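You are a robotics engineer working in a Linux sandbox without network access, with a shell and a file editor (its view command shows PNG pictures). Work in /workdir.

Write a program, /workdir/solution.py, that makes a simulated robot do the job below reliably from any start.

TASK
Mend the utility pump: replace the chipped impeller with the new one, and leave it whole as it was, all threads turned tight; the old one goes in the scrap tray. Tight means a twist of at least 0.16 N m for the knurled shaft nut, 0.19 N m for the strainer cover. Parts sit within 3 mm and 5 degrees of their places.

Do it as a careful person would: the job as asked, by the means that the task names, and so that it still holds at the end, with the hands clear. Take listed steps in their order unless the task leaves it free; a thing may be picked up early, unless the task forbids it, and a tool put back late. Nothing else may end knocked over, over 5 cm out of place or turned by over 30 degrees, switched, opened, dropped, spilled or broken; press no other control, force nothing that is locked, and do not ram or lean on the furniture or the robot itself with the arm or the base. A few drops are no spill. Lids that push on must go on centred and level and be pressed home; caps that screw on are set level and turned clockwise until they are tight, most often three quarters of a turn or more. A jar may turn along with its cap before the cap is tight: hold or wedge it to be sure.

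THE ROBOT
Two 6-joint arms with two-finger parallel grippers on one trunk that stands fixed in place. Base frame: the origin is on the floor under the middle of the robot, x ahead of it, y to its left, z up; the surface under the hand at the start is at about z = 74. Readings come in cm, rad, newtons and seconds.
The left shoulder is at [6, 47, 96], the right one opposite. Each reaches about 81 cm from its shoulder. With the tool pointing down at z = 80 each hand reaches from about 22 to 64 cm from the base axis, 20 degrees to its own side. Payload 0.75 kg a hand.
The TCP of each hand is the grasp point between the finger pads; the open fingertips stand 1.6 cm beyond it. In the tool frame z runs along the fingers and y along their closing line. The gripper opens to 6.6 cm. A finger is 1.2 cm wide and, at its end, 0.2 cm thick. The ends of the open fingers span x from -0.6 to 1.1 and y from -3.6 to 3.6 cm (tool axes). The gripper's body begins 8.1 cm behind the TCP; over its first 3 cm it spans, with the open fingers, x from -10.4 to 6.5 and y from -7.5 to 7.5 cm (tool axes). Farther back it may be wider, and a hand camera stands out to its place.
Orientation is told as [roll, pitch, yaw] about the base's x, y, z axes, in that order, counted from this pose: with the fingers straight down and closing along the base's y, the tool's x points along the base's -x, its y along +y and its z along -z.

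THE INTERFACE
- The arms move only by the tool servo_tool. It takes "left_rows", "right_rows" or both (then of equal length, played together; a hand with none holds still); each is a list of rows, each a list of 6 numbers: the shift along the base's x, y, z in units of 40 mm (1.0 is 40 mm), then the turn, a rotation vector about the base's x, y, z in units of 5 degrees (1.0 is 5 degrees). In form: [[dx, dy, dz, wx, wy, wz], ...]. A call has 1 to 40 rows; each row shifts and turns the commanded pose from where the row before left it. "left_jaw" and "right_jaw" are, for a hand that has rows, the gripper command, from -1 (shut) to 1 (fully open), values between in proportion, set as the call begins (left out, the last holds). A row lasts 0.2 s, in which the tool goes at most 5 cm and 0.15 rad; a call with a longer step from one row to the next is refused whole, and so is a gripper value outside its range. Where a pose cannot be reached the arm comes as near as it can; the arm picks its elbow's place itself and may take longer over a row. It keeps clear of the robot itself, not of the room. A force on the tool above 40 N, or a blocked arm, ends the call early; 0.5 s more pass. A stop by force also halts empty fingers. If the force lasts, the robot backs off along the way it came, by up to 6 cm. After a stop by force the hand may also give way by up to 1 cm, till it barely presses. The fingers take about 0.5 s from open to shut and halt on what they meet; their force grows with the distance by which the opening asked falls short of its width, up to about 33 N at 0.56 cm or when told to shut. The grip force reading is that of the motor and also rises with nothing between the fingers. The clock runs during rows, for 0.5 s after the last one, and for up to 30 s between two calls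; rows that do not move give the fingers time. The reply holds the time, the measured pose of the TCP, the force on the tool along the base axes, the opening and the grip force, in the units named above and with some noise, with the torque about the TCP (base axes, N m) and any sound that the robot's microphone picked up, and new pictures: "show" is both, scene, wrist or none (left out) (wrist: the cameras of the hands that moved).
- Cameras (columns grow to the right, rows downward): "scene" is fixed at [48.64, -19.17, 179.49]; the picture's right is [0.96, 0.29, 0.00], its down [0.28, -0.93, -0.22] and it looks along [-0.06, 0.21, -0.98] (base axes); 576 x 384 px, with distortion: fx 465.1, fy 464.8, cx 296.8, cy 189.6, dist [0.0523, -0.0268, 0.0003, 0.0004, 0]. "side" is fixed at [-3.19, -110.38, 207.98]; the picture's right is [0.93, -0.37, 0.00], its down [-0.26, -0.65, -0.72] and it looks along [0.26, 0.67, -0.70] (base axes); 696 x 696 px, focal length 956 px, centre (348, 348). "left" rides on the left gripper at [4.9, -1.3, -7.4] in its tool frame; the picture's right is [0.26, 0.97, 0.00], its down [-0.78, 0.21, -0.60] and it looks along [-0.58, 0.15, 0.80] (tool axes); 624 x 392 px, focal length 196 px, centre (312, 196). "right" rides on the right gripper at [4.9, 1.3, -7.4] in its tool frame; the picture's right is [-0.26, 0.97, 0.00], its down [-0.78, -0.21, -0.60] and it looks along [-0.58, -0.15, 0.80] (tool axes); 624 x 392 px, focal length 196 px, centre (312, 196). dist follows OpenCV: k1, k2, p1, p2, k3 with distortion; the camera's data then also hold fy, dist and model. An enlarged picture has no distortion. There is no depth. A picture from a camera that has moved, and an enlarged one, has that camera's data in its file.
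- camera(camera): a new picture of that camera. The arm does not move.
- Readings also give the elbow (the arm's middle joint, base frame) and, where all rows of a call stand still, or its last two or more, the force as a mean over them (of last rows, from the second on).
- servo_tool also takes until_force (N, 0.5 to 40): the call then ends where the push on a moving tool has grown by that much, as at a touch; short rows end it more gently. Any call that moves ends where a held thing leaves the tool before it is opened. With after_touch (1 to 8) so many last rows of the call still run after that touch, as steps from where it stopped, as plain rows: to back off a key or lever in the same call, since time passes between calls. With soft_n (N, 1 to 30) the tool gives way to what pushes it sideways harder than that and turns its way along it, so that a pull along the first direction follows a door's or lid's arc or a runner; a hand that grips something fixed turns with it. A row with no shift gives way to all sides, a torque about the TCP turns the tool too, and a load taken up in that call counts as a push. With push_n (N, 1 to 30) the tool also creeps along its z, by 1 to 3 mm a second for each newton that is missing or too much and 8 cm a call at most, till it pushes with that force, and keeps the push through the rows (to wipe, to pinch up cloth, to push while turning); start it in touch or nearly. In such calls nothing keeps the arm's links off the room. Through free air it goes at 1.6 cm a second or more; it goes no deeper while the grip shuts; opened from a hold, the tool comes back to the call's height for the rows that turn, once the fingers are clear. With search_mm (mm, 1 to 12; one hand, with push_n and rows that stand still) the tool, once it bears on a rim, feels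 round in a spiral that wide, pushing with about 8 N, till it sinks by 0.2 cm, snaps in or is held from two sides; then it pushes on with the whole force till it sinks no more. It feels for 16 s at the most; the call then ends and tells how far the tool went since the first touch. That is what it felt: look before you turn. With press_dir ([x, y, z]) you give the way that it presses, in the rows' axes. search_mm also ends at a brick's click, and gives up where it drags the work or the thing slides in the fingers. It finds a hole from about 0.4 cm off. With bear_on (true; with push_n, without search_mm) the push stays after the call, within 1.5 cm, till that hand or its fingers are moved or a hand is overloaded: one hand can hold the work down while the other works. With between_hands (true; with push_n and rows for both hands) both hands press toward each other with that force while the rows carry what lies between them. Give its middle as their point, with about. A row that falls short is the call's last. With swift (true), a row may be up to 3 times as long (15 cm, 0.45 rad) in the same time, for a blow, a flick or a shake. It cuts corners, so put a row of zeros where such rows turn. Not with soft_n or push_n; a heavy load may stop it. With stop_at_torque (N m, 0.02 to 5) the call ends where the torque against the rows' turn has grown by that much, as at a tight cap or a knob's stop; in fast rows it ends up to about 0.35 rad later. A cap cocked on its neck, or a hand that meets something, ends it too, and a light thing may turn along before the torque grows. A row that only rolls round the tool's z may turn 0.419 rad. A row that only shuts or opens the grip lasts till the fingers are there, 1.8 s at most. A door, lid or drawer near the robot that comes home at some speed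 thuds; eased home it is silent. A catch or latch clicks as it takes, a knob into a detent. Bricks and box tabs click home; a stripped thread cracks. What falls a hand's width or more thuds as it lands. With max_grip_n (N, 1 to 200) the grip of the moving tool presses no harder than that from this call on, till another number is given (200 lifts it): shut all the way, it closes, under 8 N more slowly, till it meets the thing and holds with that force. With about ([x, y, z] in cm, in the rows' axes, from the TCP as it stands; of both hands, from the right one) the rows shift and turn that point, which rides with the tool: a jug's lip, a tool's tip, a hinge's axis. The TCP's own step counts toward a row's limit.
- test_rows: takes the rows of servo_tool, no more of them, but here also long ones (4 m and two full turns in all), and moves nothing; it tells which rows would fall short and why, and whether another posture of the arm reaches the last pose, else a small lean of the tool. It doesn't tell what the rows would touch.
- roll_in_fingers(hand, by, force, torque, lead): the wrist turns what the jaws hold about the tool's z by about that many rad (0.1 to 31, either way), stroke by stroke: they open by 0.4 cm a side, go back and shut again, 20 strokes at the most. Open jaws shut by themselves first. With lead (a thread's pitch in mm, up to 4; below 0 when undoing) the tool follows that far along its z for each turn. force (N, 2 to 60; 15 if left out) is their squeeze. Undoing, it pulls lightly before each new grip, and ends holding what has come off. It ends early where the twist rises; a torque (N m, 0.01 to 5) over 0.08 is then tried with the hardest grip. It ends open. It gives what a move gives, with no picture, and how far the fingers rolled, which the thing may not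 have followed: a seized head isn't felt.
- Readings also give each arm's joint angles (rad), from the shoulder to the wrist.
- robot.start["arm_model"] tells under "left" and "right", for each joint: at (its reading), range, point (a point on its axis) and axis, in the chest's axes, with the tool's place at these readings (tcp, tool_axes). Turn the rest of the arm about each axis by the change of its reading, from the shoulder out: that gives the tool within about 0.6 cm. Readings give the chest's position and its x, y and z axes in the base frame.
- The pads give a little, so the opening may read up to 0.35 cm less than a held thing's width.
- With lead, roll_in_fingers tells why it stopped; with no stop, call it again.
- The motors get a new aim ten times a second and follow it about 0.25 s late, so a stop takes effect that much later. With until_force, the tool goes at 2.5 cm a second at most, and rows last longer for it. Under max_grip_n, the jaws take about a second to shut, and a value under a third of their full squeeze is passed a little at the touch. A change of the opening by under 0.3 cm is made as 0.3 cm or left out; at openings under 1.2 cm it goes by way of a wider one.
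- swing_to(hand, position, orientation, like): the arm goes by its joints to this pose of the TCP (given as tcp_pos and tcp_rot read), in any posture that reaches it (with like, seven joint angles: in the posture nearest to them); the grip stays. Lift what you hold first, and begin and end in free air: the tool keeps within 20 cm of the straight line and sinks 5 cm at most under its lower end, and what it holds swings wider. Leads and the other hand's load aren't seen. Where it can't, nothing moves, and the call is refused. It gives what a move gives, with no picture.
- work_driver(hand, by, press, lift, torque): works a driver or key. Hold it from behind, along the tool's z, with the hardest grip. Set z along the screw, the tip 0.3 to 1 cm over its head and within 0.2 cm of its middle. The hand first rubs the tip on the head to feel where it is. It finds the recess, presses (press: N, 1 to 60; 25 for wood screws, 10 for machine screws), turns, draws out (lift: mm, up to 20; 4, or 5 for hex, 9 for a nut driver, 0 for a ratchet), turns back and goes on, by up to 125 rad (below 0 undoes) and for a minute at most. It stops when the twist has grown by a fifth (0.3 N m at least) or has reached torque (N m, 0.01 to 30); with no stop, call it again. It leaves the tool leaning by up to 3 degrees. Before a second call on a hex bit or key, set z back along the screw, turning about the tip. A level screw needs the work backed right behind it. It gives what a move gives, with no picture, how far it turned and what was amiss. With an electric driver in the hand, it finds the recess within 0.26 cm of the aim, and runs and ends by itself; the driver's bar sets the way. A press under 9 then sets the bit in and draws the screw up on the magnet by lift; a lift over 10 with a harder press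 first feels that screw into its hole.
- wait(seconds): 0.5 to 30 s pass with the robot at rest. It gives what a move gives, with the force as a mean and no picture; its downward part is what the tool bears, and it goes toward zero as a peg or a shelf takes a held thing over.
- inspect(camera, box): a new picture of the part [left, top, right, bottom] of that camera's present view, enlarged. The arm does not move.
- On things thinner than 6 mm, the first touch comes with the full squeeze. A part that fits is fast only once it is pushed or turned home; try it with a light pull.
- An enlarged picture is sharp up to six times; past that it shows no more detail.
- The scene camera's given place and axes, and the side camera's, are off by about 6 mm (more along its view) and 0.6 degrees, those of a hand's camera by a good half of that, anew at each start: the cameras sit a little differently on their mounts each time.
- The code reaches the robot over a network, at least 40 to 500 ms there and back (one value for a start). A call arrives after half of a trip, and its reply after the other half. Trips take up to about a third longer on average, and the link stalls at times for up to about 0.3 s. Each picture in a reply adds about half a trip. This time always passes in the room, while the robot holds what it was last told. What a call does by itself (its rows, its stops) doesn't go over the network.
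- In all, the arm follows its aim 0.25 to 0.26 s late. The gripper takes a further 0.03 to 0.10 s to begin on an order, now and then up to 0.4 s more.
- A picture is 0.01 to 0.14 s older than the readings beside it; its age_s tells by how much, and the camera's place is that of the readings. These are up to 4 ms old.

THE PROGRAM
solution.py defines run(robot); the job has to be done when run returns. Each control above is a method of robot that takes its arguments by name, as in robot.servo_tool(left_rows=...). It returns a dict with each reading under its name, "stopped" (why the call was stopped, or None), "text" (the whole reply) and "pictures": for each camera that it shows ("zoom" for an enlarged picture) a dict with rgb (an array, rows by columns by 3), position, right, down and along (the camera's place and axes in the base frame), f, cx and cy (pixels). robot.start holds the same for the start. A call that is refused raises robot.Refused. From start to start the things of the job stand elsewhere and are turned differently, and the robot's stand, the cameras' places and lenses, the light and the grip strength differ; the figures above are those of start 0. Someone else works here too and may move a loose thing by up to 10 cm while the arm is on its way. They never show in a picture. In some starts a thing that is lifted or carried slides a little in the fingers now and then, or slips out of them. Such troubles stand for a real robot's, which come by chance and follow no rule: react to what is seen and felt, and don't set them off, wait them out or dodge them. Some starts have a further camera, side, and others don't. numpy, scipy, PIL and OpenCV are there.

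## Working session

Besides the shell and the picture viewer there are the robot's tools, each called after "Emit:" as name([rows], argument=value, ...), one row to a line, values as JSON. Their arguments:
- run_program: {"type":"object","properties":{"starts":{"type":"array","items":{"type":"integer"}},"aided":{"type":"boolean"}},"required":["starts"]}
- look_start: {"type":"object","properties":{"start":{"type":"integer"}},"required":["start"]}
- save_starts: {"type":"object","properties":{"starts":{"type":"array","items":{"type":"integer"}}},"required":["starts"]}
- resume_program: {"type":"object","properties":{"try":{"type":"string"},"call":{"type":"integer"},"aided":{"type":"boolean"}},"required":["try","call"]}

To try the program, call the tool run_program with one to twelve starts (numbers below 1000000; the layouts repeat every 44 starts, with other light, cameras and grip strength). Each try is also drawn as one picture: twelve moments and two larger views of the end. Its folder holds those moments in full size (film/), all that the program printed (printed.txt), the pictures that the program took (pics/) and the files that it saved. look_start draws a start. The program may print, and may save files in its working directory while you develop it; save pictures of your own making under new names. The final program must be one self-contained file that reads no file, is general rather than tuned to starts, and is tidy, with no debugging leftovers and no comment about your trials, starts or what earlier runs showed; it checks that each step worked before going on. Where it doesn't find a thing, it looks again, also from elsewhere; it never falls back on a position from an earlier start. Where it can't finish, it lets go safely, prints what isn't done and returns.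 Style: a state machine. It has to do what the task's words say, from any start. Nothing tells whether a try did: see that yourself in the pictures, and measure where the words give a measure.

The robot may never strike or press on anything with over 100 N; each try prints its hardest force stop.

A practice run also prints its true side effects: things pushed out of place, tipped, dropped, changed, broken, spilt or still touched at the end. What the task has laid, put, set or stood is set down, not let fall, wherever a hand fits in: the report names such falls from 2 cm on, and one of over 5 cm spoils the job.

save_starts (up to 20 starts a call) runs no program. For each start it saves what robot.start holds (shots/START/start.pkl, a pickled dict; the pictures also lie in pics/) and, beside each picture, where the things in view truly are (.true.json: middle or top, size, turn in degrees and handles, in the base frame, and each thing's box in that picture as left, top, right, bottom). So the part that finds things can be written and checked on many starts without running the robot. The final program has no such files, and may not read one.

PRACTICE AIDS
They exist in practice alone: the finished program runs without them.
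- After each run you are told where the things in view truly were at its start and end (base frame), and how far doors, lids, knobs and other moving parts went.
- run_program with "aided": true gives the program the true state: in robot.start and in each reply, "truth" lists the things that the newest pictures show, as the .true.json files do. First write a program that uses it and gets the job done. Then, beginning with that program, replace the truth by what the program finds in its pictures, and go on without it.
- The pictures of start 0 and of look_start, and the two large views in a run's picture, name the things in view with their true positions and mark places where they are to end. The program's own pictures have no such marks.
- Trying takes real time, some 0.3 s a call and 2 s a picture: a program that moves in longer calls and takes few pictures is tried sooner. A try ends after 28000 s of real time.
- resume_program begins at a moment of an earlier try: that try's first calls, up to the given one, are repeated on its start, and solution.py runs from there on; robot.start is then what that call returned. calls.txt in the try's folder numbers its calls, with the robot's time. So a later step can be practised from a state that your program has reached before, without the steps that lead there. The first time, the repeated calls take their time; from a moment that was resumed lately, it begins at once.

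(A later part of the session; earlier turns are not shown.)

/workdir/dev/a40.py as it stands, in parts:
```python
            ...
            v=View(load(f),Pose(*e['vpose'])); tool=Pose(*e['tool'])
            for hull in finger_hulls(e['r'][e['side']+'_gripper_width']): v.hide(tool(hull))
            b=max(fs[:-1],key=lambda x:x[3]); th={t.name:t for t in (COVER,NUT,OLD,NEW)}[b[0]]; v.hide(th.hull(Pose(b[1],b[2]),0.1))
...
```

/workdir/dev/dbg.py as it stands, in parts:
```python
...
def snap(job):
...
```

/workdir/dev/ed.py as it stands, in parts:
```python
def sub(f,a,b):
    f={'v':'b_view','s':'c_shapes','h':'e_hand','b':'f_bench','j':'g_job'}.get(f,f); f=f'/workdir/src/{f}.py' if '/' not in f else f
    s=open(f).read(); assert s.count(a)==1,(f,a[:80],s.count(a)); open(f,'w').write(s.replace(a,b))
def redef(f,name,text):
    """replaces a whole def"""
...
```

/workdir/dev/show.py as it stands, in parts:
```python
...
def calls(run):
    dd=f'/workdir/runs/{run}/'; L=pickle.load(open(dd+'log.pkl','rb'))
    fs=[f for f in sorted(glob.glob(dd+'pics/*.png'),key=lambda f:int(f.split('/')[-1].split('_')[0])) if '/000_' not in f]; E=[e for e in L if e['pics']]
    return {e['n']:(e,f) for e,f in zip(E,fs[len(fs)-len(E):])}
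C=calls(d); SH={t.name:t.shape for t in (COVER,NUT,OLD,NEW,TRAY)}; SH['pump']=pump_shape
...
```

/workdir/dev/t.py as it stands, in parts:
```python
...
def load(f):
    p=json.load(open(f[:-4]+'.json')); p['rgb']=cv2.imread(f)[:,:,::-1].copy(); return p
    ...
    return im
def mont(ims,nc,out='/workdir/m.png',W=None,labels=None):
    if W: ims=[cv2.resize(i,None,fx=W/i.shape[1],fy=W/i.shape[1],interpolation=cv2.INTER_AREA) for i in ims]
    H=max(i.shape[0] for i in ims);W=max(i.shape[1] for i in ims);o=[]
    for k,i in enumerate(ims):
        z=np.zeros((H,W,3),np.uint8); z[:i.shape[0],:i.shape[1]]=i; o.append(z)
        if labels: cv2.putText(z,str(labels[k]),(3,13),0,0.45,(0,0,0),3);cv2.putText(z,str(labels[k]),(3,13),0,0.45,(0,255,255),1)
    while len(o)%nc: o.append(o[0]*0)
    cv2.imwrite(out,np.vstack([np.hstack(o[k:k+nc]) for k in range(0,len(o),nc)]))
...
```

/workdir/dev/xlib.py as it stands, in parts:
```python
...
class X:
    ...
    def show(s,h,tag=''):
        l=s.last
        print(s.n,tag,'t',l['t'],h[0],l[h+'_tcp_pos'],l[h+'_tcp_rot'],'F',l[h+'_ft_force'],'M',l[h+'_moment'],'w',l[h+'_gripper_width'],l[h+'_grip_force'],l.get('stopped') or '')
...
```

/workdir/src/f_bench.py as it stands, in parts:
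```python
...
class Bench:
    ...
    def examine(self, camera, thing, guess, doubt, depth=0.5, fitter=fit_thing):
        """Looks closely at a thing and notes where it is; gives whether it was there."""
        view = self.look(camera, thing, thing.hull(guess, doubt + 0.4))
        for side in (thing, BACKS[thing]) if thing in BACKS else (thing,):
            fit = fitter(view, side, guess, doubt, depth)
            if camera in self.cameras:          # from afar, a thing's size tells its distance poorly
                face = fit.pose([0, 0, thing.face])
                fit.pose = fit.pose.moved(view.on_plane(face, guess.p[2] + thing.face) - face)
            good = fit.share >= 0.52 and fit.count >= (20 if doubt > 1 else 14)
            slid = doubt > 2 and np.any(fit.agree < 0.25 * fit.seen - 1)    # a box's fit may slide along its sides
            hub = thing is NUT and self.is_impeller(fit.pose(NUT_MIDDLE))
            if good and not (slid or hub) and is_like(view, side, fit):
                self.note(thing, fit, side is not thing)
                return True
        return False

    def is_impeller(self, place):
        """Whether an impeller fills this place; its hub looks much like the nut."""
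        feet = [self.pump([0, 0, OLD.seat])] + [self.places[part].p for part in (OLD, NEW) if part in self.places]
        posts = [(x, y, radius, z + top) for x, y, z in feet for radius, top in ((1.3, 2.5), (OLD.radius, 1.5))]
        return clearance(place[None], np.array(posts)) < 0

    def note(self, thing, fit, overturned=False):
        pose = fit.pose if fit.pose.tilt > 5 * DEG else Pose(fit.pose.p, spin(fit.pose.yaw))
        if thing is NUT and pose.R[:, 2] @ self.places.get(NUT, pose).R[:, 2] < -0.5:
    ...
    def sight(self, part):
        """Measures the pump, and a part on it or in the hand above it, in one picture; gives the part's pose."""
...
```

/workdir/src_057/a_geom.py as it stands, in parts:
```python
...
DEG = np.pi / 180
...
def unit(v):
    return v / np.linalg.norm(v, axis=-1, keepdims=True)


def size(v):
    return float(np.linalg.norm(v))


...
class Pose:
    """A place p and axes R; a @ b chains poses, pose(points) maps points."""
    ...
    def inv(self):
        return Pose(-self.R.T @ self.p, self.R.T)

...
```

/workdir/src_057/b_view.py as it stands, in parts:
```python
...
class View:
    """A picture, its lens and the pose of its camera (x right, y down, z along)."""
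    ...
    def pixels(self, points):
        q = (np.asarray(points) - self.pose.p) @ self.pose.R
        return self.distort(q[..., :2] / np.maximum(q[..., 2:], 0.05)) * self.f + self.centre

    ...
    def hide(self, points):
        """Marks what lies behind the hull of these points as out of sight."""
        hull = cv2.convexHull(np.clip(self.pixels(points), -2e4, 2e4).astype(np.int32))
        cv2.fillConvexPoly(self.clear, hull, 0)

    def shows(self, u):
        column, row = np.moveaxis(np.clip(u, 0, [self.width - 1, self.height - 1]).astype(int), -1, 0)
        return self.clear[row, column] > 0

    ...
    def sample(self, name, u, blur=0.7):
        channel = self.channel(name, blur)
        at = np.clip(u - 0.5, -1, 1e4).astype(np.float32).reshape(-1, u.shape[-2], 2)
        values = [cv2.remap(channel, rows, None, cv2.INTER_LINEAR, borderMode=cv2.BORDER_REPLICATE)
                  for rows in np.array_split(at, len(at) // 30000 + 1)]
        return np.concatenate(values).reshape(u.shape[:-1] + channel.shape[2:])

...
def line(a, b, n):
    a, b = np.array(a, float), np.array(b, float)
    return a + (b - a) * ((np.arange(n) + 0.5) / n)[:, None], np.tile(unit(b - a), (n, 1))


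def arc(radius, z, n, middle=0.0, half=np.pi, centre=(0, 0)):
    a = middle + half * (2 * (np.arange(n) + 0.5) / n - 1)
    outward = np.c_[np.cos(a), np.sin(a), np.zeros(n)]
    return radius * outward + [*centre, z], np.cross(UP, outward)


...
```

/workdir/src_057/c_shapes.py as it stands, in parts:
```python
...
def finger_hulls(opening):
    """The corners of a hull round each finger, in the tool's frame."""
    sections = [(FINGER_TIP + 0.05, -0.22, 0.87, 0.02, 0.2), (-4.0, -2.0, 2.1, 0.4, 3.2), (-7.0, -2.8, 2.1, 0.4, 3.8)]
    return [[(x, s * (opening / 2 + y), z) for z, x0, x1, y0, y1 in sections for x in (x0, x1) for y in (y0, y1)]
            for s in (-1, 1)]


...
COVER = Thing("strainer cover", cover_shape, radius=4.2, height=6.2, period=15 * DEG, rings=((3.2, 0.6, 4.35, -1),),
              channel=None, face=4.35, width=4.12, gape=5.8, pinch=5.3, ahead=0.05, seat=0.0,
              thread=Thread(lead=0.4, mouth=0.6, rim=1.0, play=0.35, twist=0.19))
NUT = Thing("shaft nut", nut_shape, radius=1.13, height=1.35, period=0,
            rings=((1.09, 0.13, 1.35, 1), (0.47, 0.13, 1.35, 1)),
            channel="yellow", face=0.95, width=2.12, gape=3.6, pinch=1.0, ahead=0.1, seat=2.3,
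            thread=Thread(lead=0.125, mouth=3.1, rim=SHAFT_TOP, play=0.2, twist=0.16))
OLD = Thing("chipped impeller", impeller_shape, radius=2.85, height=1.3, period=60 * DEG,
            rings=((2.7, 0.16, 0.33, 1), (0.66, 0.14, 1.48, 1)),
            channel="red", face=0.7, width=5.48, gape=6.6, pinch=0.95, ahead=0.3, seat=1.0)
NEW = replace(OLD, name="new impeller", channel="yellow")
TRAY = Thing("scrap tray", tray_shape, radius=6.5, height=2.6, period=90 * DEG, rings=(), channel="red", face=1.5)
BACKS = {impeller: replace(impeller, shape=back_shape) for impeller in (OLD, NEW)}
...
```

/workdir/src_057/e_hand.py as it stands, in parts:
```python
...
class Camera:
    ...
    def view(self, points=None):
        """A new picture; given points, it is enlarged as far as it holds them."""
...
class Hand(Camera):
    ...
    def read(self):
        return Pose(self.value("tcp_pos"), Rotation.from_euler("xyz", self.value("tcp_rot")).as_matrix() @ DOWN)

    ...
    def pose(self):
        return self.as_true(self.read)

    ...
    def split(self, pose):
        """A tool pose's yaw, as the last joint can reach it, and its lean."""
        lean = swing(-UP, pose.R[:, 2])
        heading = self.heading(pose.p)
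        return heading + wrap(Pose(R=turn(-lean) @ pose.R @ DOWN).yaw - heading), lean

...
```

```bash
cd /workdir; cat dev/snug.py; for r in runs/057_*; do python3 dev/snug.py $(basename $r) 2>&1 | cut -c1-200; done
```

```text
import sys,re,glob
for pat in sys.argv[1:]:
  for d in sorted(glob.glob(f'runs/{pat}*')):
    L=open(d+'/trace.txt').read().split('\n'); on=False; row=[]
    print('==',d)
    for l in L:
        if 'STATE' in l:
            on='tighten' in l
            if on: print(l)
        if not on: continue
        m=re.search(r'(roll|grab) \[\d+\](.*?) [lr] \[(.*?)\] y(-?\d+) .*Mz(\S+) w(\S+)(.*)',l)
        if m and float(m[6])<5 and (float(m[6])<2.4 or 3.9<float(m[6])):
            ty=re.search(r'y(-?\d+)\.0',m[7])
            row.append(f"{'G' if m[1]=='grab' else 'S' if 'stopped' in m[2] else ''}{m[4]}:{m[5]}/{m[6][1:]}"+(f"[{ty[1]}] z{m[3].split()[2]}" if ty and m[1]=='grab' else ''))
        if '_wrist_friction' in l or '_snug' in l: row.append('<'+l.split()[-1]+'>')
        if 'let_go' in l: print(l.split()[0],' '.join(row)); row=[]
== runs/057_start179
372 t584 STATE tighten nut real 679
387 G106:0.02/.15 -207:0.16/.11
395 G106:-0.02/.18 -207:0.1/.15
403 G106:-0.06/.18 -207:0.18/.18
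412 G106:-0.07/.08 -207:0.14/.08
421 G107:-0.03/.15 -97:0.14/.11
430 G107:-0.13/.18 -96:0.12/.18
439 G106:-0.09/.15 S-78:-0.23/.08
456 <0.11> G97:0.06/.11 95:0.41/.11 93:0.43/.11 <True>
545 t920 STATE tighten cover real 1079
559 G106:-0.07/.16 -96:0.2/.19
567 G106:-0.14/.09 S98:-0.35/.09
582 <0.11> G95:0.02/.09 94:0.36/.09 92:0.42/.09 90:0.38/.09 <True>
== runs/057_start182
364 t613 STATE tighten nut real 711
378 G113:-0.08/.16 -200:0.13/.14
386 G113:-0.02/.19 -200:0.13/.19
395 G113:-0.1/.13 -200:0.16/.09
404 G113:-0.02/.17 -200:0.15/.14
413 G113:-0.12/.19 -90:0.17/.19
422 G113:-0.02/.11 -90:0.14/.09
430 G113:-0.01/.17 S-85:-0.23/.16
446 <0.11> G103:-0.07/.09 102:0.35/.09 100:0.35/.09 98:0.39/.1 <True>
493 t903 STATE tighten cover real 1057
508 G114:-0.08/.09 -89:0.27/.09
517 G112:0.09/.17 S101:-0.35/.17
531 <0.08> G102:0.01/.15 101:0.4/.15 99:0.45/.15 <True>
== runs/057_start184
344 t514 STATE tighten nut real 616
357 G116:-0.08/.17 -197:0.17/.1
367 G116:-0.07/.17 -197:0.16/.13
376 G116:-0.06/.17 -197:0.14/.17
385 G116:-0.09/.13 -197:0.12/.1
394 G116:-0.11/.17 -87:0.09/.13
403 G116:-0.03/.17 -87:0.09/.17
412 G116:-0.05/.1 S-85:-0.27/.1
432 <0.06> G106:0.0/.17 104:0.21/.13 102:0.17/.13 100:0.07/.13 98:0.12/.1 96:0.27/.1 94:0.31/.1 92:0.35/.1 <True>
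476 t785 STATE tighten cover real 931
489 G117:0.09/.06 -87:0.2/.09
497 G116:-0.25/.13 S108:-0.32/.13
512 <0.08> G106:0.03/.17 104:0.37/.17 102:0.37/.17 <True>
== runs/057_start185
356 t605 STATE tighten nut real 712
369 G108:-0.01/.15 -206:0.16/.11
378 G107:-0.01/.18 -205:0.14/.18
387 G107:-0.08/.15 -205:0.13/.07
396 G108:0.01/.15 -205:0.13/.15
405 G108:-0.03/.18 -95:0.13/.18
414 G108:0.08/.11 -95:0.16/.07
423 G108:-0.06/.18 S-85:-0.17/.18
439 <0.10> G98:-0.06/.15 97:0.38/.15 95:0.39/.15 <True>
485 t906 STATE tighten cover real 1056
499 G108:0.02/.14 -95:0.21/.18
507 G108:-0.09/.18 S98:-0.35/.18
521 <0.08> G97:-0.02/.18 96:0.32/.18 94:0.38/.18 91:0.4/.18 <True>
== runs/057_start186
359 t686 STATE tighten nut real 795
371 G122:0.11/.16 -192:0.19/.13
379 G122:-0.06/.18 -191:0.15/.18
388 G121:-0.13/.13 -191:0.15/.09
396 G122:-0.09/.16 -192:0.13/.11
405 G122:-0.12/.18 -81:0.11/.18
414 G121:-0.13/.13 -82:0.11/.09
423 G121:-0.02/.18 S-72:-0.18/.16
439 <0.12> G112:0.07/.11 110:0.47/.11 109:0.46/.11 <True>
485 t1000 STATE tighten cover real 1119
499 G122:0.0/.07 -80:0.2/.09
507 G121:0.08/.14 S106:-0.38/.14
521 <0.12> G111:-0.08/.07 110:0.46/.07 108:0.49/.07 <True>
== runs/057_start191
536 t886 STATE tighten nut real 992
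550 G111:0.03/.16 -202:0.17/.12
559 G111:-0.03/.16 -202:0.17/.12
569 G111:0.08/.16 -203:0.14/.12
577 G111:-0.03/.16 -202:0.14/.12
585 G111:0.05/.16 -93:0.11/.12
594 G111:-0.16/.19 -92:0.13/.19
602 G111:0.03/.19 S-48:-0.23/.09
618 <0.11> G100:0.02/.09 98:0.22/.09 96:0.3/.09 94:0.34/.12 92:0.37/.12 <True>
670 t1172 STATE tighten cover real 1301
684 G111:0.12/.14 -92:0.23/.12
692 G111:-0.07/.16 S105:-0.27/.16
708 <0.09> G101:0.14/.19 99:0.31/.19 97:0.31/.19 95:0.34/.19 92:0.39/.19 <True>
== runs/057_start192
361 t665 STATE tighten nut real 744
376 G117:-0.16/.18 -196:0.17/.11
386 G116:0.05/.2 -197:0.13/.18
394 G117:-0.08/.2 -196:0.15/.18
404 G116:0.08/.11 -197:0.18/.09
413 G117:-0.11/.18 -86:0.09/.11
422 G116:0.05/.2 -87:0.08/.2
449 <0.13> G106:-0.08/.13 105:0.13/.13 103:0.18/.13 100:0.15/.13 98:0.19/.13 96:0.15/.13 94:0.16/.13 92:0.17/.13 89:0.17/.13 87:0.2/.13 85:0.19/.13 83:0.13/.13 80:0.12/.13 <False> -123:0.18/.91
465 <0.12> G106:0.13/.16 104:0.4/.16 102:0.37/.18 100:0.38/.18 <True>
516 t1015 STATE tighten cover real 1104
530 G117:0.11/.07 -86:0.2/.07
540 G117:-0.02/.14 S108:-0.37/.14
555 <0.10> G106:0.02/.16 105:0.39/.16 103:0.38/.16 101:0.44/.16 <True>
== runs/057_start193
350 t512 STATE tighten nut real 602
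364 G117:0.03/.15 -196:0.2/.1
372 G117:-0.04/.17 -195:0.1/.15
381 G117:0.02/.17 -196:0.13/.17
390 G117:-0.12/.12 -196:0.15/.1
399 G117:-0.03/.15 -86:0.1/.15
408 G117:-0.08/.17 -86:0.12/.17
417 G117:-0.07/.1 S-73:-0.3/.1
435 <0.11> G107:0.01/.1 105:0.27/.1 103:0.37/.1 101:0.36/.1 99:0.44/.1 <True>
481 t793 STATE tighten cover real 920
495 G117:0.02/.05 -85:0.23/.08
503 G117:-0.09/.15 S109:-0.33/.15
517 <0.10> G107:0.01/.15 105:0.35/.15 103:0.37/.15 101:0.4/.15 <True>
== runs/057_start195
363 t552 STATE tighten nut real 644
376 G104:0.02/.16 -210:0.11/.11
386 G104:-0.03/.18 -209:0.15/.14
397 G103:-0.09/.18 -209:0.17/.18
406 G104:-0.08/.11 -210:0.17/.09
415 G103:-0.1/.18 -100:0.16/.11
424 G104:-0.13/.18 -100:0.16/.18
432 G103:0.0/.12 S-79:-0.27/.09
447 <0.12> G94:-0.03/.14 93:0.28/.14 90:0.38/.14 88:0.4/.16 <True>
497 t831 STATE tighten cover real 945
510 G104:-0.11/.18 -99:0.21/.18
519 G103:-0.17/.1 S94:-0.35/.1
536 <0.14> G93:0.17/.1 92:0.33/.1 90:0.36/.09 87:0.39/.09 85:0.39/.09 83:0.43/.09 <True>
== runs/057_start231
356 t519 STATE tighten nut real 636
370 G119:-0.08/.09 -194:0.12/.09
379 G118:-0.11/.16 -195:0.15/.12
387 G118:-0.12/.19 -195:0.12/.16
395 G118:-0.18/.19 -195:0.13/.19
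404 G118:-0.12/.09 -85:0.18/.12
413 G118:-0.17/.16 -85:0.18/.19
422 G118:-0.16/.19 S-75:-0.29/.12
439 <0.14> G108:-0.05/.09 106:0.27/.09 105:0.34/.09 102:0.43/.09 100:0.45/.09 <True>
490 t786 STATE tighten cover real 980
503 G119:0.07/.16 -84:0.32/.21
511 G118:-0.17/.12 S113:-0.31/.12
526 <0.13> G108:0.07/.07 107:0.38/.07 104:0.42/.07 102:0.45/.07 <True>
== runs/057_start233
375 t551 STATE tighten nut real 641
388 G105:0.12/.17 -208:0.19/.15
397 G105:-0.06/.19 -208:0.16/.19
405 G105:-0.02/.15 -208:0.16/.1
413 G105:-0.09/.18 -208:0.17/.15
422 G105:-0.14/.19 -208:0.16/.19
432 G105:-0.08/.13 -99:0.11/.1
440 G105:-0.08/.17 S23:-0.25/.17
454 <0.12> G95:-0.09/.17 93:0.42/.17 91:0.37/.18 <True>
501 t804 STATE tighten cover real 923
516 G105:-0.07/.18 -98:0.2/.2
524 G105:-0.17/.16 S97:-0.38/.16
539 <0.12> G94:0.02/.14 93:0.37/.14 91:0.37/.14 89:0.4/.14 <True>
== runs/057_start238
360 t626 STATE tighten nut real 684
374 G120:0.12/.19 -193:0.17/.19
383 G120:-0.01/.15 -193:0.12/.1
391 G120:-0.01/.17 -193:0.12/.11
400 G120:-0.05/.17 -193:0.15/.17
409 G120:-0.09/.19 -83:0.15/.19
418 G120:0.05/.11 -83:0.14/.1
428 G121:-0.02/.17 S-58:-0.17/.15
450 <0.11> G109:0.13/.19 107:0.21/.19 106:0.28/.17 103:0.24/.17 101:0.2/.16 99:0.17/.15 97:0.16/.11 94:0.24/.11 93:0.36/.11 91:0.39/.11 <True>
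503 t942 STATE tighten cover real 1017
522 G121:-0.03/.15 -82:0.23/.15
529 G120:0.06/.06 S111:-0.38/.06
542 <0.11> G110:0.07/.08 108:0.43/.08 106:0.45/.08 <True>
```

```bash
cd /workdir && grep -E "fit_thing new" runs/057_start182/trace.txt | tail -2 | cut -c1-200; a=$(grep -n "STATE pass old on" runs/057_start191/trace.txt | head -1 | cut -d: -f1); b=$(grep -n "STATE fetch old" runs/057_start191/trace.txt | head -1 | cut -d: -f1); sed -n "${a},${b}p" runs/057_start191/trace.txt | grep -v -E "level \[0\]|fit_board" | cut -c1-175 | head -120
```

```text
315 t534     fit_thing new impeller [44.36 10.18 88.19] y-0 t0.7 [ 9 10 13 14 13 11 29 24 22] sh0.73 | 
317 t537     fit_thing new impeller [44.28 10.23 88.31] y0 t0.6 [11 13 14 14 14 11 40 17 21] sh0.76 | 
186 t304 STATE pass old on real 360
186 t304    free_spot [0] ([ 32.66 -13.03  75.4 ], -0.76)  
187 t307   STOP stopped in row 3 (left hand): the held thing left the tool; the commanded pose is now the measured one
187 t307   SOUND heard: thud
187 t307    go [1] stopped in row 3 (left hand): the held thing left the tool; the commanded pose is now the measured one l [39.44  1.94 96.81] y-42 [-6.3 -2.2] F[ 5. -6.  2.]
188 t308 SETBACK the chipped impeller has left the fingers
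188 t308 STATE pass old on real 364
189 t313    go [1]  l [ 30.15  46.93 104.95] y-0 [-0.3 -0.7] F[ 7. -1.  3.] Mz0.14 w0.0 
190 t317    go [1]  r [39.41 -6.31 87.36] y89 [37.4  1.3] F[-8. -6.  2.] Mz0.06 w6.6 
193 t317     fit_thing chipped impeller [35.29 -3.73 76.22] y-0 t0.4 [14 14 14 13 13 14 30 27 30] sh0.84 | 
193 t317     fit_thing chipped impeller [35.28 -3.74 75.1 ] y-13 t0.3 [34  8] sh0.58 | 
194 t317     fit_thing chipped impeller [41.31  3.96 75.78] y-10 t0.6 [10  1  5  5  3  2  9 10 13] sh0.29 | 
194 t317     fit_thing chipped impeller [39.12  4.33 75.83] y-4 t0.2 [15 10] sh0.32 | 
197 t317     fit_tilted chipped impeller [35.24 -3.79 76.19] y-0 t0.5 [14 14 14 13 14 14 32 28 30] sh0.87 | 
197 t317     fit_tilted chipped impeller [35.18 -3.54 74.85] y15 t2.0 [32  4] sh0.47 | 
198 t317     fit_tilted chipped impeller [42.6   2.62 76.78] y-7 t33.1 [ 4  7  7 10  9  6 15  8 13] sh0.39 | 
198 t317     fit_tilted chipped impeller [43.33  3.83 75.87] y25 t33.7 [15 21] sh0.46 | 
200 t338    go [1]  r [38.18 -6.39 92.91] y90 [36.7  6.3] F[-0. -0. -6.] Mz0.01 w6.6 
201 t339    go [1]  r [38.28 -6.36 93.82] y90 [36.6  6.3] F[-0. -0. -6.] Mz-0.02 w6.6 
202 t342    go [1]  r [38.59  3.33 94.5 ] y147 [ 9.3 -5.3] F[-12. -19.  -4.] Mz-0.12 w6.6 
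205 t342     fit_thing chipped impeller [35.25 -3.42 76.14] y-1 t0.5 [14 14 14 14 14 14 52 30 30] sh0.96 | 
205 t342     fit_thing chipped impeller [35.25 -3.42 75.  ] y11 t0.1 [42  9] sh0.65 | 
206 t342     fit_thing chipped impeller [47.86  5.6  72.81] y-21 t1.5 [0 4 5 4 6 0 9 4 8] sh0.20 | 
206 t342     fit_thing chipped impeller [48.56  5.59 74.71] y-0 t0.2 [6 8] sh0.18 | 
208 t342     fit_thing chipped impeller [42.06  6.08 90.32] y13 t0.6 [ 0  0  0  1  4  0 21  5  9] sh0.20 | 
208 t342     fit_thing chipped impeller [42.3   6.48 90.03] y-18 t1.1 [27  9] sh0.50 | 
209 t342     fit_thing chipped impeller [37.22 13.27 88.99] y7 t0.3 [6 6 1 0 1 5 8 4 3] sh0.18 | 
209 t342     fit_thing chipped impeller [38.13 14.85 87.91] y-32 t0.4 [ 3 14] sh0.29 | 
210 t342     fit_thing chipped impeller [43.43 10.18 88.87] y9 t1.1 [1 0 0 0 6 0 5 2 2] sh0.11 | 
210 t342     fit_thing chipped impeller [43.86 12.02 87.12] y-18 t0.1 [4 5] sh0.15 | 
212 t342     fit_tilted chipped impeller [35.22 -3.51 76.14] y-1 t0.5 [14 14 14 13 14 14 52 30 30] sh0.96 | 
212 t342     fit_tilted chipped impeller [35.26 -3.52 75.03] y13 t1.7 [43  8] sh0.65 | 
213 t342     fit_tilted chipped impeller [48.25  4.86 77.78] y10 t34.7 [ 0  7  3  4  8  0 11  4  4] sh0.20 | 
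213 t342     fit_tilted chipped impeller [48.17  4.54 77.52] y-14 t35.3 [11 13] sh0.31 | 
215 t342     fit_tilted chipped impeller [41.91  6.33 88.86] y12 t14.3 [ 0  3  0  0  3  1 26  1  7] sh0.20 | 
215 t342     fit_tilted chipped impeller [42.3   6.37 90.18] y16 t0.5 [24  9] sh0.46 | 
216 t342     fit_tilted chipped impeller [37.53 13.23 89.07] y-29 t30.6 [ 0  2  5  1  0  6 11  9  7] sh0.22 | 
216 t342     fit_tilted chipped impeller [38.77 11.9  87.44] y-8 t36.7 [ 1 19] sh0.33 | 
217 t342     fit_tilted chipped impeller [44.83 14.35 88.63] y29 t34.8 [ 0  0  0  0  0  0  1 18 21] sh0.33 | 
217 t342     fit_tilted chipped impeller [44.85 12.74 89.75] y-35 t34.9 [ 5 25] sh0.58 | 
218 t413    go [1]  r [ 30.04 -46.49 105.3 ] y1 [1.  0.8] F[4. 0. 0.] Mz0.08 w6.6 
220 t413     fit_thing chipped impeller [35.42 -3.41 75.29] y-1 t0.8 [ 9  9  8 10  9  8 48 18 27] sh0.72 | 
221 t418    go [1]  r [34.91 -1.35 89.62] y-92 [-11.1  -3. ] F[-11. -19.  -2.] Mz0.12 w6.6 
224 t418     fit_thing chipped impeller [35.26 -3.49 76.15] y-1 t0.4 [14 14 14 14 10 14 36 27 30] sh0.85 | 
224 t418     fit_thing chipped impeller [35.25 -3.49 75.01] y26 t0.3 [36  4] sh0.51 | 
225 t418     fit_thing chipped impeller [21.19  7.38 73.82] y12 t0.8 [11  0  1 14  1  0 30 25 30] sh0.76 | 
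226 t425    go [1]  r [ 29.74 -46.59 104.35] y-0 [0.9 1.3] F[-1.  1. -5.] Mz-0.09 w6.6 
227 t430    go [1]  l [21.26  8.12 86.  ] y-139 [-24.7  30.4] F[-6.  7.  1.] Mz0.04 w6.55 
228 t432    go [1]  l [21.52  7.7  81.43] y-139 [-25.1  30.2] F[1. 1. 4.] Mz-0.05 w6.55 
229 t433    level [1]  l [21.63  7.73 81.17] y-139 [-24.6  29.3] F[ 3. -3.  1.] Mz-0.1 w6.55 
230 t433     fit_thing chipped impeller [22.14  6.41 74.07] y16 t1.0 [ 6  5 14  1  3  5 28  9 11] sh0.40 | 
230 t433     fit_thing chipped impeller [20.82  7.48 73.88] y29 t1.4 [14 10] sh0.31 | 
231 t433     fit_tilted chipped impeller [22.05  7.49 73.07] y-7 t32.4 [ 3  8  5  2  5  3 21  7 11] sh0.32 | 
231 t433     fit_tilted chipped impeller [22.23  7.11 73.94] y41 t32.1 [18 13] sh0.40 | 
231 t433 SETBACK the chipped impeller isn't where it was
231 t433 STATE pass old on real 565
232 t447    go [1]  l [21.16  8.03 89.  ] y-139 [-23.6  32. ] F[-1.  0. -6.] Mz0.06 w6.55 
233 t451    go [1]  l [28.3   4.8  88.82] y-198 [13.8 37.9] F[-12.  16.   1.] Mz0.18 w6.55 
236 t451     fit_thing chipped impeller [20.9   6.9  74.37] y13 t1.4 [14  2 10 14  2  1 45 28 30] sh0.72 | 
237 t454    go [1]  l [21.32  7.07 88.95] y-198 [14.3 38. ] F[  9. -12.  -2.] Mz-0.04 w6.55 
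238 t455    go [1]  l [21.34  6.72 81.61] y-198 [13.3 37.7] F[-0.  0.  3.] Mz0.06 w6.55 
240 t457    level [2]  l [21.25  7.07 80.49] y-198 [12.3 36.3] F[  7. -11.  -5.] Mz0.02 w6.55 
241 t457     fit_thing chipped impeller [21.11  6.5  74.19] y14 t1.1 [14  2 12 13  3  2 41 28 30] sh0.71 | 
245 t464    settle [4] True l [21.54  6.4  78.28] y-198 [11.6 35.9] F[-2.  3.  3.] Mz-0.01 w6.55 
246 t464     fit_thing chipped impeller [21.14  6.47 74.22] y14 t0.6 [11  2 10 14  3  2 32 25 30] sh0.63 | 
248 t468    settle [2] True l [21.41  6.43 76.57] y-198 [11.6 35.9] F[-4.  5.  4.] Mz0.01 w6.55 
250 t471    grab [2] False l [21.27  6.22 76.57] y-199 [11.4 35.8] F[-3.  4.  3.] Mz0.1 w6.6 
251 t473    let_go [1]  l [21.15  6.55 80.69] y-199 [12.5 36.7] F[ 1. -1. -6.] Mz0.01 w6.6 
251 t473 SETBACK the fingers didn't get the chipped impeller
251 t473 STATE pass old on real 591
252 t475    go [1]  l [20.85  6.95 85.76] y-199 [15.3 39.3] F[-0.  0. -6.] Mz-0.06 w6.6 
253 t482    go [1]  l [ 29.95  46.87 104.09] y-1 [-0.3  0.3] F[-0.  0. -5.] Mz-0.11 w6.6 
254 t482     fit_level_board [40.79  8.93 75.39] y-0 t0.0 [48 40 50 50] sh0.94
255 t485    go [1]  l [ 30.73  29.22 101.92] y-0 [ 0.5 -0.3] F[-5.  5. -4.] Mz-0.09 w6.6 
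257 t487    go [1]  l [ 29.98  46.91 104.29] y0 [-0.5  0.2] F[-1. -1. -4.] Mz0.1 w6.6 
258 t491    go [1]  r [ 30.36 -10.96 101.82] y0 [0.  0.5] F[ -6. -10.  -4.] Mz0.13 w6.6 
260 t495    go [1]  r [ 30.07 -46.47 104.81] y-0 [0.7 0.5] F[6. 2. 2.] Mz-0.13 w6.6 
261 t502    go [1]  l [28.56  4.25 92.35] y-196 [12.4 38.3] F[-10.  13.  -1.] Mz0.11 w6.6 
262 t503    go [1]  l [28.62  4.09 89.13] y-196 [11.8 38. ] F[ 3. -2.  4.] Mz0.02 w6.6 
265 t503     fit_thing chipped impeller [20.15  9.17 74.41] y19 t1.9 [13  2  6 14  5  2 44 28 30] sh0.71 | 
266 t506    go [1]  l [20.87  9.32 89.04] y-191 [10.1 39.2] F[  8. -10.  -2.] Mz-0.03 w6.6 
267 t508    go [1]  l [20.83  9.19 81.6 ] y-192 [ 9.1 38.7] F[ 1. -2.  2.] Mz0.04 w6.6 
269 t510    level [2]  l [20.73  9.41 80.67] y-192 [ 8.2 37.5] F[  8. -10.  -5.] Mz0.03 w6.6 
270 t510     fit_thing chipped impeller [20.74 10.07 74.13] y-11 t0.0 [0 0 0 0 0 0 0 0 0] sh0.00 | 
270 t510     fit_thing chipped impeller [20.74 10.07 74.13] y-11 t0.0 [0 0] sh0.00 | 
271 t510     fit_tilted chipped impeller [20.74 10.07 74.13] y-11 t0.1 [0 0 0 0 0 0 0 0 0] sh0.00 | 
271 t510     fit_tilted chipped impeller [20.74 10.07 74.13] y-11 t0.1 [0 0] sh0.00 | 
271 t510 SETBACK the chipped impeller isn't where it was
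271 t510 STATE pass old on real 631
272 t524    go [1]  l [20.6   9.77 84.93] y-192 [10.6 40.2] F[-1.  2. -5.] Mz0.03 w6.6 
273 t527    go [1]  l [25.49 14.55 86.4 ] y-132 [-27.9  27.6] F[ 7. -5. -4.] Mz-0.19 w6.6 
276 t527     fit_thing chipped impeller [21.98  8.76 73.96] y21 t1.0 [14  1 13 14  2  3 40 28 30] sh0.71 | 
277 t534    go [1]  l [ 30.29  46.86 104.09] y-1 [-0.4  0.5] F[-1. -1. -6.] Mz-0.09 w6.6 
278 t539    go [1]  r [22.13  8.05 86.17] y109 [34.5 14.2] F[ -6. -12.   2.] Mz-0.1 w6.6 
279 t540    go [1]  r [22.16  8.31 81.02] y110 [35.  14.4] F[1. 3. 4.] Mz0.03 w6.6 
280 t541    level [1]  r [22.29  8.09 80.43] y110 [35.2 13.4] F[4. 6. 1.] Mz0.03 w6.6 
281 t541     fit_thing chipped impeller [20.87  8.97 74.14] y16 t0.7 [14  2 12 13  1  3 34 26 30] sh0.66 | 
282 t544    level [1]  r [22.4   7.92 79.45] y106 [35.4 10.3] F[ 6. 11. -6.] Mz0.21 w6.6 
302 t563    settle [20] False r [22.36  7.94 79.65] y106 [35.6 10.1] F[ 4.  5. -4.] Mz0.04 w6.58 
303 t563     fit_thing chipped impeller [20.91  8.99 74.13] y17 t0.6 [ 6  1 14 13  1  2 40 27 30] sh0.66 | 
323 t582    settle [20] False r [22.36  7.96 79.84] y106 [35.7 10.1] F[ 2.  3. -1.] Mz0.03 w6.58 
324 t584    let_go [1]  r [21.95  7.87 83.76] y106 [34.6 10.8] F[ 0. -2. -6.] Mz-0.04 w6.6 
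324 t584 SETBACK the fingers didn't get the chipped impeller
324 t584 STATE pass old on real 678
325 t586    go [1]  r [21.45  7.9  85.51] y105 [32.1 12.7] F[-0. -2. -6.] Mz-0.02 w6.6 
326 t590    go [1]  r [ 29.64 -45.98 105.02] y0 [1.  1.3] F[ 0.  1. -4.] Mz0.02 w6.6 
327 t591    go [1]  r [ 29.77 -46.6  105.16] y0 [1.  0.6] F[4. 2. 2.] Mz-0.15 w6.6 
328 t597    go [1]  l [26.45 14.48 86.44] y-133 [-27.6  28.3] F[-7.  5.  3.] Mz0.05 w6.6 
331 t597     fit_thing chipped impeller [21.91  8.71 73.97] y21 t0.9 [14  2 14 14  3  3 38 28 30] sh0.72 | 
332 t600    go [1]  l [22.56  8.87 86.24] y-131 [-29.2  26.1] F[ 2. -1.  3.] Mz-0.23 w6.6 
333 t601    go [1]  l [22.45  8.89 81.45] y-130 [-29.5  26. ] F[ 2. -2.  4.] Mz-0.05 w6.6 
334 t602    level [1]  l [22.57  9.05 80.98] y-130 [-29.1  24.8] F[ 4. -3. -2.] Mz-0.04 w6.6 
335 t602     fit_thing chipped impeller [21.8   8.86 74.13] y21 t1.4 [14  2 14 14  5  1 39 29 30] sh0.73 | 
341 t611    settle [6] True l [22.01  9.17 77.81] y-130 [-29.   24.7] F[-6.  5.  3.] Mz0.03 w6.6 
342 t611     fit_thing chipped impeller [21.84  8.79 73.99] y21 t2.1 [13  1 13 14  1  1 32 27 30] sh0.65 | 
345 t615    settle [3] True l [22.02  9.07 76.2 ] y-130 [-28.6  25. ] F[-6.  6.  5.] Mz-0.04 w6.6 
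346 t617    grab [1] True l [22.09  8.98 76.2 ] y-130 [-28.9  24.9] F[-3.  3.  5.] Mz-0.05 w5.47 | 
347 t618    free_spot [0] ([ 46.65 -11.11  75.4 ], 1.68)  
348 t620    go [1]  l [22.08  9.35 90.79] y-130 [-27.7  27.1] F[-0.  0. -7.] Mz0.05 w5.47 | 
349 t625   STOP stopped in row 17 (left hand): the held thing left the tool; the commanded pose is now the measured one
```

```bash
cd /workdir && cat > /tmp/t13.py <<'E'
import sys; sys.argv=['x','057_start191']; __name__='x'; exec(open('/workdir/dev/show.py').read())
rows=[]
for RN in sorted(glob.glob('/workdir/runs/05[037]_*')):
    RN=RN.split('/')[-1]; C=calls(RN); S=pickle.load(open(f'/workdir/runs/{RN}/snap.pkl','rb')); out={}
    for n,(e,f) in C.items():
        for x in e.get('fits',[])[:1]:
            if 'impeller' not in x[0] or x[3]<0.6: continue
            v=View(load(f),Pose(*e['vpose'])); P=Pose(x[1],x[2])
            u=v.pixels(P(arc(0.67*2.85,0.4,40)[0])); red,yel=(np.median(v.sample(k,u)) for k in('red','yellow'))
            rgb=np.median(v.rgb[np.clip(u[:,1].astype(int),0,v.height-1),np.clip(u[:,0].astype(int),0,v.width-1)],0)
            out.setdefault((x[0][:3],e['side'] if e['side'] in('scene','side') else 'hand'),[]).append(red/yel)
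            if RN=='057_start191' and n in(193,205,220,224,225): print(n,e['side'],rgb,red,yel)
    print(RN,' '.join(f"{k[0]}/{k[1]} {min(v):.2f}..{max(v):.2f}" for k,v in sorted(out.items())))
E
python3 /tmp/t13.py
```

```text
050_start133 chi/hand 0.45..0.62 new/hand 0.19..0.21 new/scene 0.36..0.37 new/side 0.69..0.85
050_start134 chi/hand 0.41..0.58 new/hand 0.16..0.17 new/scene 0.23..0.23
050_start135 chi/hand 0.41..0.58 new/hand 0.17..0.18 new/scene 0.18..0.18
050_start137 chi/hand 0.45..0.64 new/hand 0.17..0.19 new/scene 0.25..0.25
050_start138 chi/hand 0.48..0.64 new/hand 0.20..0.22 new/scene 0.24..0.24
050_start139 chi/hand 0.40..0.52 new/hand 0.17..0.20 new/scene 0.20..0.20
050_start146 chi/hand 0.42..0.56 new/hand 0.18..0.23 new/scene 0.28..0.28
050_start147 new/scene 0.31..0.31
050_start148 chi/hand 0.39..0.55 new/hand 0.18..0.20 new/scene 0.21..0.21
050_start149 chi/hand 0.45..0.66 new/hand 0.18..0.21 new/scene 0.19..0.19
050_start150 chi/hand 0.46..0.66 new/hand 0.22..0.25 new/scene 0.33..0.33
050_start151 chi/hand 0.39..0.56 new/hand 0.12..0.15 new/scene 0.00..0.00
053_start147 chi/hand 0.41..0.53 new/hand 0.19..0.20 new/scene 0.31..0.31
053_start176 chi/hand 0.19..0.59 new/hand 0.17..0.18 new/scene 0.24..0.24
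053_start177 chi/hand 0.41..0.55 new/hand 0.18..0.21 new/scene 0.30..0.30
053_start178 chi/hand 0.45..0.62 new/hand 0.19..0.22 new/scene 0.25..0.25
053_start180 chi/hand 0.39..0.56 new/hand 0.20..0.22 new/scene 0.25..0.25
053_start181 chi/hand 0.38..0.53 new/hand 0.18..0.19 new/scene 0.18..0.18
053_start183 chi/hand 0.38..0.55 new/hand 0.17..0.20 new/scene 0.23..0.23
053_start187 chi/hand 0.42..0.57 new/hand 0.21..0.22 new/scene 0.20..0.20
053_start189 chi/hand 0.39..0.59 new/hand 0.14..0.17 new/scene 0.00..0.00
053_start190 chi/hand 0.39..0.51 new/hand 0.17..0.21 new/scene 0.23..0.23
053_start194 chi/hand 0.43..0.63 new/hand 0.17..0.19 new/scene 0.23..0.23
053_start232 chi/hand 0.16..0.51 chi/scene 0.19..0.19 chi/side 0.21..0.21 new/scene 0.19..0.19
057_start179 chi/hand 0.41..0.57 new/hand 0.23..0.24 new/scene 0.23..0.23
057_start182 chi/hand 0.38..0.58 new/hand 0.12..0.15 new/scene 0.13..0.13
057_start184 chi/hand 0.41..0.61 new/hand 0.16..0.18 new/scene 0.18..0.18
057_start185 chi/hand 0.44..0.57 new/hand 0.19..0.20 new/scene 0.26..0.26
057_start186 chi/hand 0.45..0.56 new/hand 0.13..0.15 new/scene 0.16..0.16
193 right [209.5 178.   41. ] 0.12422146 0.7163185
205 right [191.  160.5  49. ] 0.119187415 0.6531012
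220 scene [245.  215.  157.5] 0.110317424 0.28828895
224 right [190.5 162.   49. ] 0.12057456 0.6483598
225 right [139. 108.  78.] 0.18695101 0.32202238
057_start191 chi/hand 0.17..0.61 chi/scene 0.38..0.38 new/hand 0.19..0.27 new/scene 0.38..0.38 new/side 0.25..0.25
057_start192 chi/hand 0.44..0.51 new/hand 0.24..0.26 new/scene 0.32..0.32
057_start193 chi/hand 0.37..0.54 new/hand 0.20..0.21 new/scene 0.17..0.17
057_start195 chi/hand 0.38..0.49 new/hand 0.17..0.20 new/scene 0.23..0.23
057_start231 chi/hand 0.31..0.48 new/hand 0.20..0.23 new/scene 0.29..0.29
057_start233 chi/hand 0.37..0.55 new/hand 0.10..0.14 new/scene 0.15..0.15
057_start238 chi/hand 0.35..0.62 new/hand 0.10..0.11 new/scene 0.08..0.08
```

```bash
cd /workdir && cat > /tmp/t14.py <<'E'
import sys; sys.argv=['x','057_start191']; __name__='x'; exec(open('/workdir/dev/show.py').read())
rows=[]
for RN in sorted(glob.glob('/workdir/runs/05[037]_*')):
    RN=RN.split('/')[-1]; C=calls(RN); S=pickle.load(open(f'/workdir/runs/{RN}/snap.pkl','rb'))
    newp=None
    for n,(e,f) in C.items():
        for x in e.get('fits',[])[:1]:
            if 'impeller' not in x[0] or x[3]<0.6 or e.get('load'): continue
            v=View(load(f),Pose(*e['vpose'])); P=Pose(x[1],x[2])
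            if newp is None: newp=P.p
            isnew=x[0][:3]=='new' or size((P.p-newp)[:2])<2
            if 'tool' in e:
                for hull in finger_hulls(e['r'][e['side']+'_gripper_width']): v.hide(Pose(*e['tool'])(hull))
            u=v.pixels(P(arc(0.67*2.85,0.4,40)[0])); ok=v.shows(u)
            if ok.sum()<5: continue
            u=u[ok]; red,yel=(np.median(v.sample(k,u)) for k in('red','yellow'))
            rows.append((isnew,e['side'] in('scene','side'),red,yel,np.median(v.sample('light',u)),RN,n))
pickle.dump(rows,open('/tmp/rows.pkl','wb'))
im=np.full((700,900,3),255,np.uint8)
P=lambda r,y:(int(50+y*900),int(650-r*1800))
for k in np.arange(0,0.95,0.1): cv2.line(im,P(0,k),P(0.35,k),(220,220,220)); cv2.putText(im,'%.1f'%k,P(-0.015,k),0,0.4,(0,0,0))
for k in np.arange(0,0.36,0.05): cv2.line(im,P(k,0),P(k,0.9),(220,220,220)); cv2.putText(im,'%.2f'%k,P(k,-0.05),0,0.4,(0,0,0))
cv2.line(im,P(0,0),P(0.297,0.9),(0,0,0))
for isnew,fixed,r,y,l,*_ in rows: cv2.circle(im,P(r,y),5 if fixed else 2,(0,160,0) if isnew else (0,0,220),1 if fixed else -1)
cv2.imwrite('/workdir/m.png',im)
E
python3 /tmp/t14.py
```

```text
(no output)
```

View /workdir/m.png

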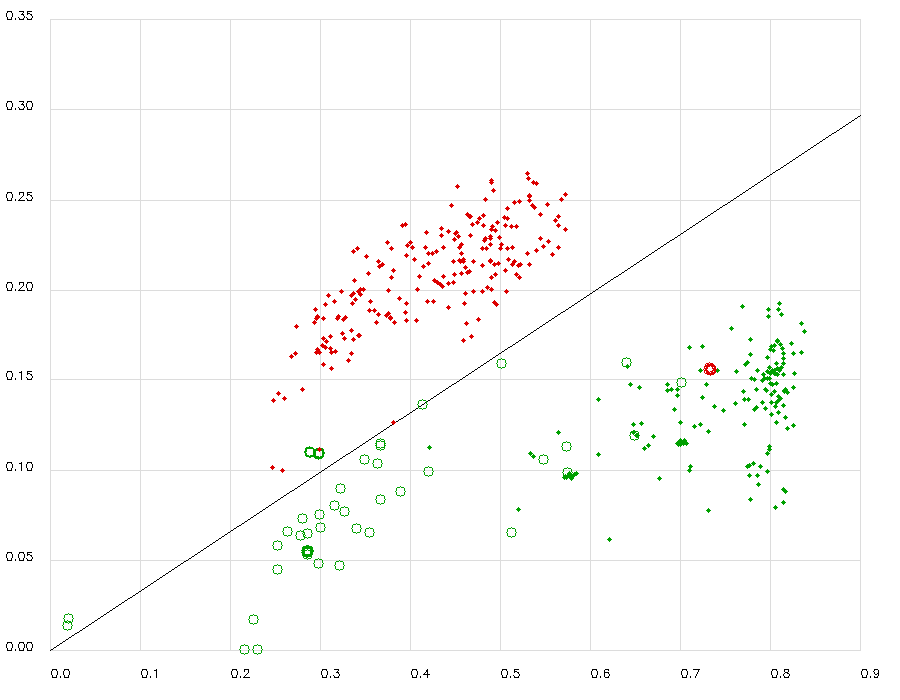

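```bash
cd /workdir && python3 - <<'E'
import sys; sys.path.insert(0,'dev')
from ed import *
redef('s','is_like','''def tint(view, thing, pose, channel, percentile=50):
    """The channel's value on a ring over the thing, as far as that is in sight."""
    u = view.pixels(pose(arc(0.67 * thing.radius, 0.4, 40)[0]))
    return np.percentile(view.sample(channel, u[view.shows(u)] if view.shows(u).sum() > 8 else u), percentile)


def is_like(view, thing, fit):
    """Tells like shapes apart: the nut from a hub, the tray from the board's corner, an impeller's two sides."""
    if thing is NUT:        # lying level, its top may mirror the light
        level = abs(fit.pose.R[2, 2]) > np.cos(8 * DEG)
        return fit.share > 0.6 if level else fit.share > 0.68 and tint(view, NUT, fit.pose, "yellow", 75) > 0.58
    if thing is TRAY:
        return tint(view, TRAY, fit.pose, "red", 70) > 0.2
    if thing is COVER:
        return True
    if unit(fit.pose.inv()(view.pose.p))[2] < 0.3:
        return False
    if thing.shape is back_shape:
        return np.all(fit.agree > [0.6, 0.75] * fit.seen)
    telling = [0, 1, 2, 3, 4, 5, 7]         # the vanes and the hub
    return fit.agree[telling].sum() > 0.38 * fit.seen[telling].sum()
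''')
sub('b','''            if good and not (slid or hub) and is_like(view, side, fit):
                self.note(thing, fit, side is not thing)
                return True
        return False
''','''            if good and not (slid or hub) and is_like(view, side, fit):
                found = self.which_impeller(camera, view, thing, fit.pose) if thing in BACKS else thing
                self.note(found, fit, side is not thing)
                return found is thing
        return False

    def which_impeller(self, camera, view, sought, pose):
        """The new one is yellow, the chipped one brown; the fixed cameras may wash that out, so they go by place."""
        if camera in self.hands:
            return NEW if tint(view, NEW, pose, "red") < 0.33 * tint(view, NEW, pose, "yellow") - 0.015 else OLD
        other = NEW if sought is OLD else OLD
        return other if other in self.places and size((self.places[other].p - pose.p)[:2]) < 3 else sought
''')
E
python3 dev/lint.py 120; sed -n '/def examine/,/def is_impeller/p' src/f_bench.py
```

```text
once: ['__matmul__', 'run', '__call__']
attr never read: set()
unused in pump_shape {'eye'}
unused in impeller_shape {'eye'}
unused in shape {'eye'}
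1890 lines; [(100, 168), (110, 75), (120, 0), (125, 0), (130, 0)]
    def examine(self, camera, thing, guess, doubt, depth=0.5, fitter=fit_thing):
        """Looks closely at a thing and notes where it is; gives whether it was there."""
        view = self.look(camera, thing, thing.hull(guess, doubt + 0.4))
        for side in (thing, BACKS[thing]) if thing in BACKS else (thing,):
            fit = fitter(view, side, guess, doubt, depth)
            if camera in self.cameras:          # from afar, a thing's size tells its distance poorly
                face = fit.pose([0, 0, thing.face])
                fit.pose = fit.pose.moved(view.on_plane(face, guess.p[2] + thing.face) - face)
            good = fit.share >= 0.52 and fit.count >= (20 if doubt > 1 else 14)
            slid = doubt > 2 and np.any(fit.agree < 0.25 * fit.seen - 1)    # a box's fit may slide along its sides
            hub = thing is NUT and self.is_impeller(fit.pose(NUT_MIDDLE))
            if good and not (slid or hub) and is_like(view, side, fit):
                found = self.which_impeller(camera, view, thing, fit.pose) if thing in BACKS else thing
                self.note(found, fit, side is not thing)
                return found is thing
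        return False

    def which_impeller(self, camera, view, sought, pose):
        """The new one is yellow, the chipped one brown; the fixed cameras may wash that out, so they go by place."""
        if camera in self.hands:
            return NEW if tint(view, NEW, pose, "red") < 0.33 * tint(view, NEW, pose, "yellow") - 0.015 else OLD
        other = NEW if sought is OLD else OLD
        return other if other in self.places and size((self.places[other].p - pose.p)[:2]) < 3 else sought

    def is_impeller(self, place):
```

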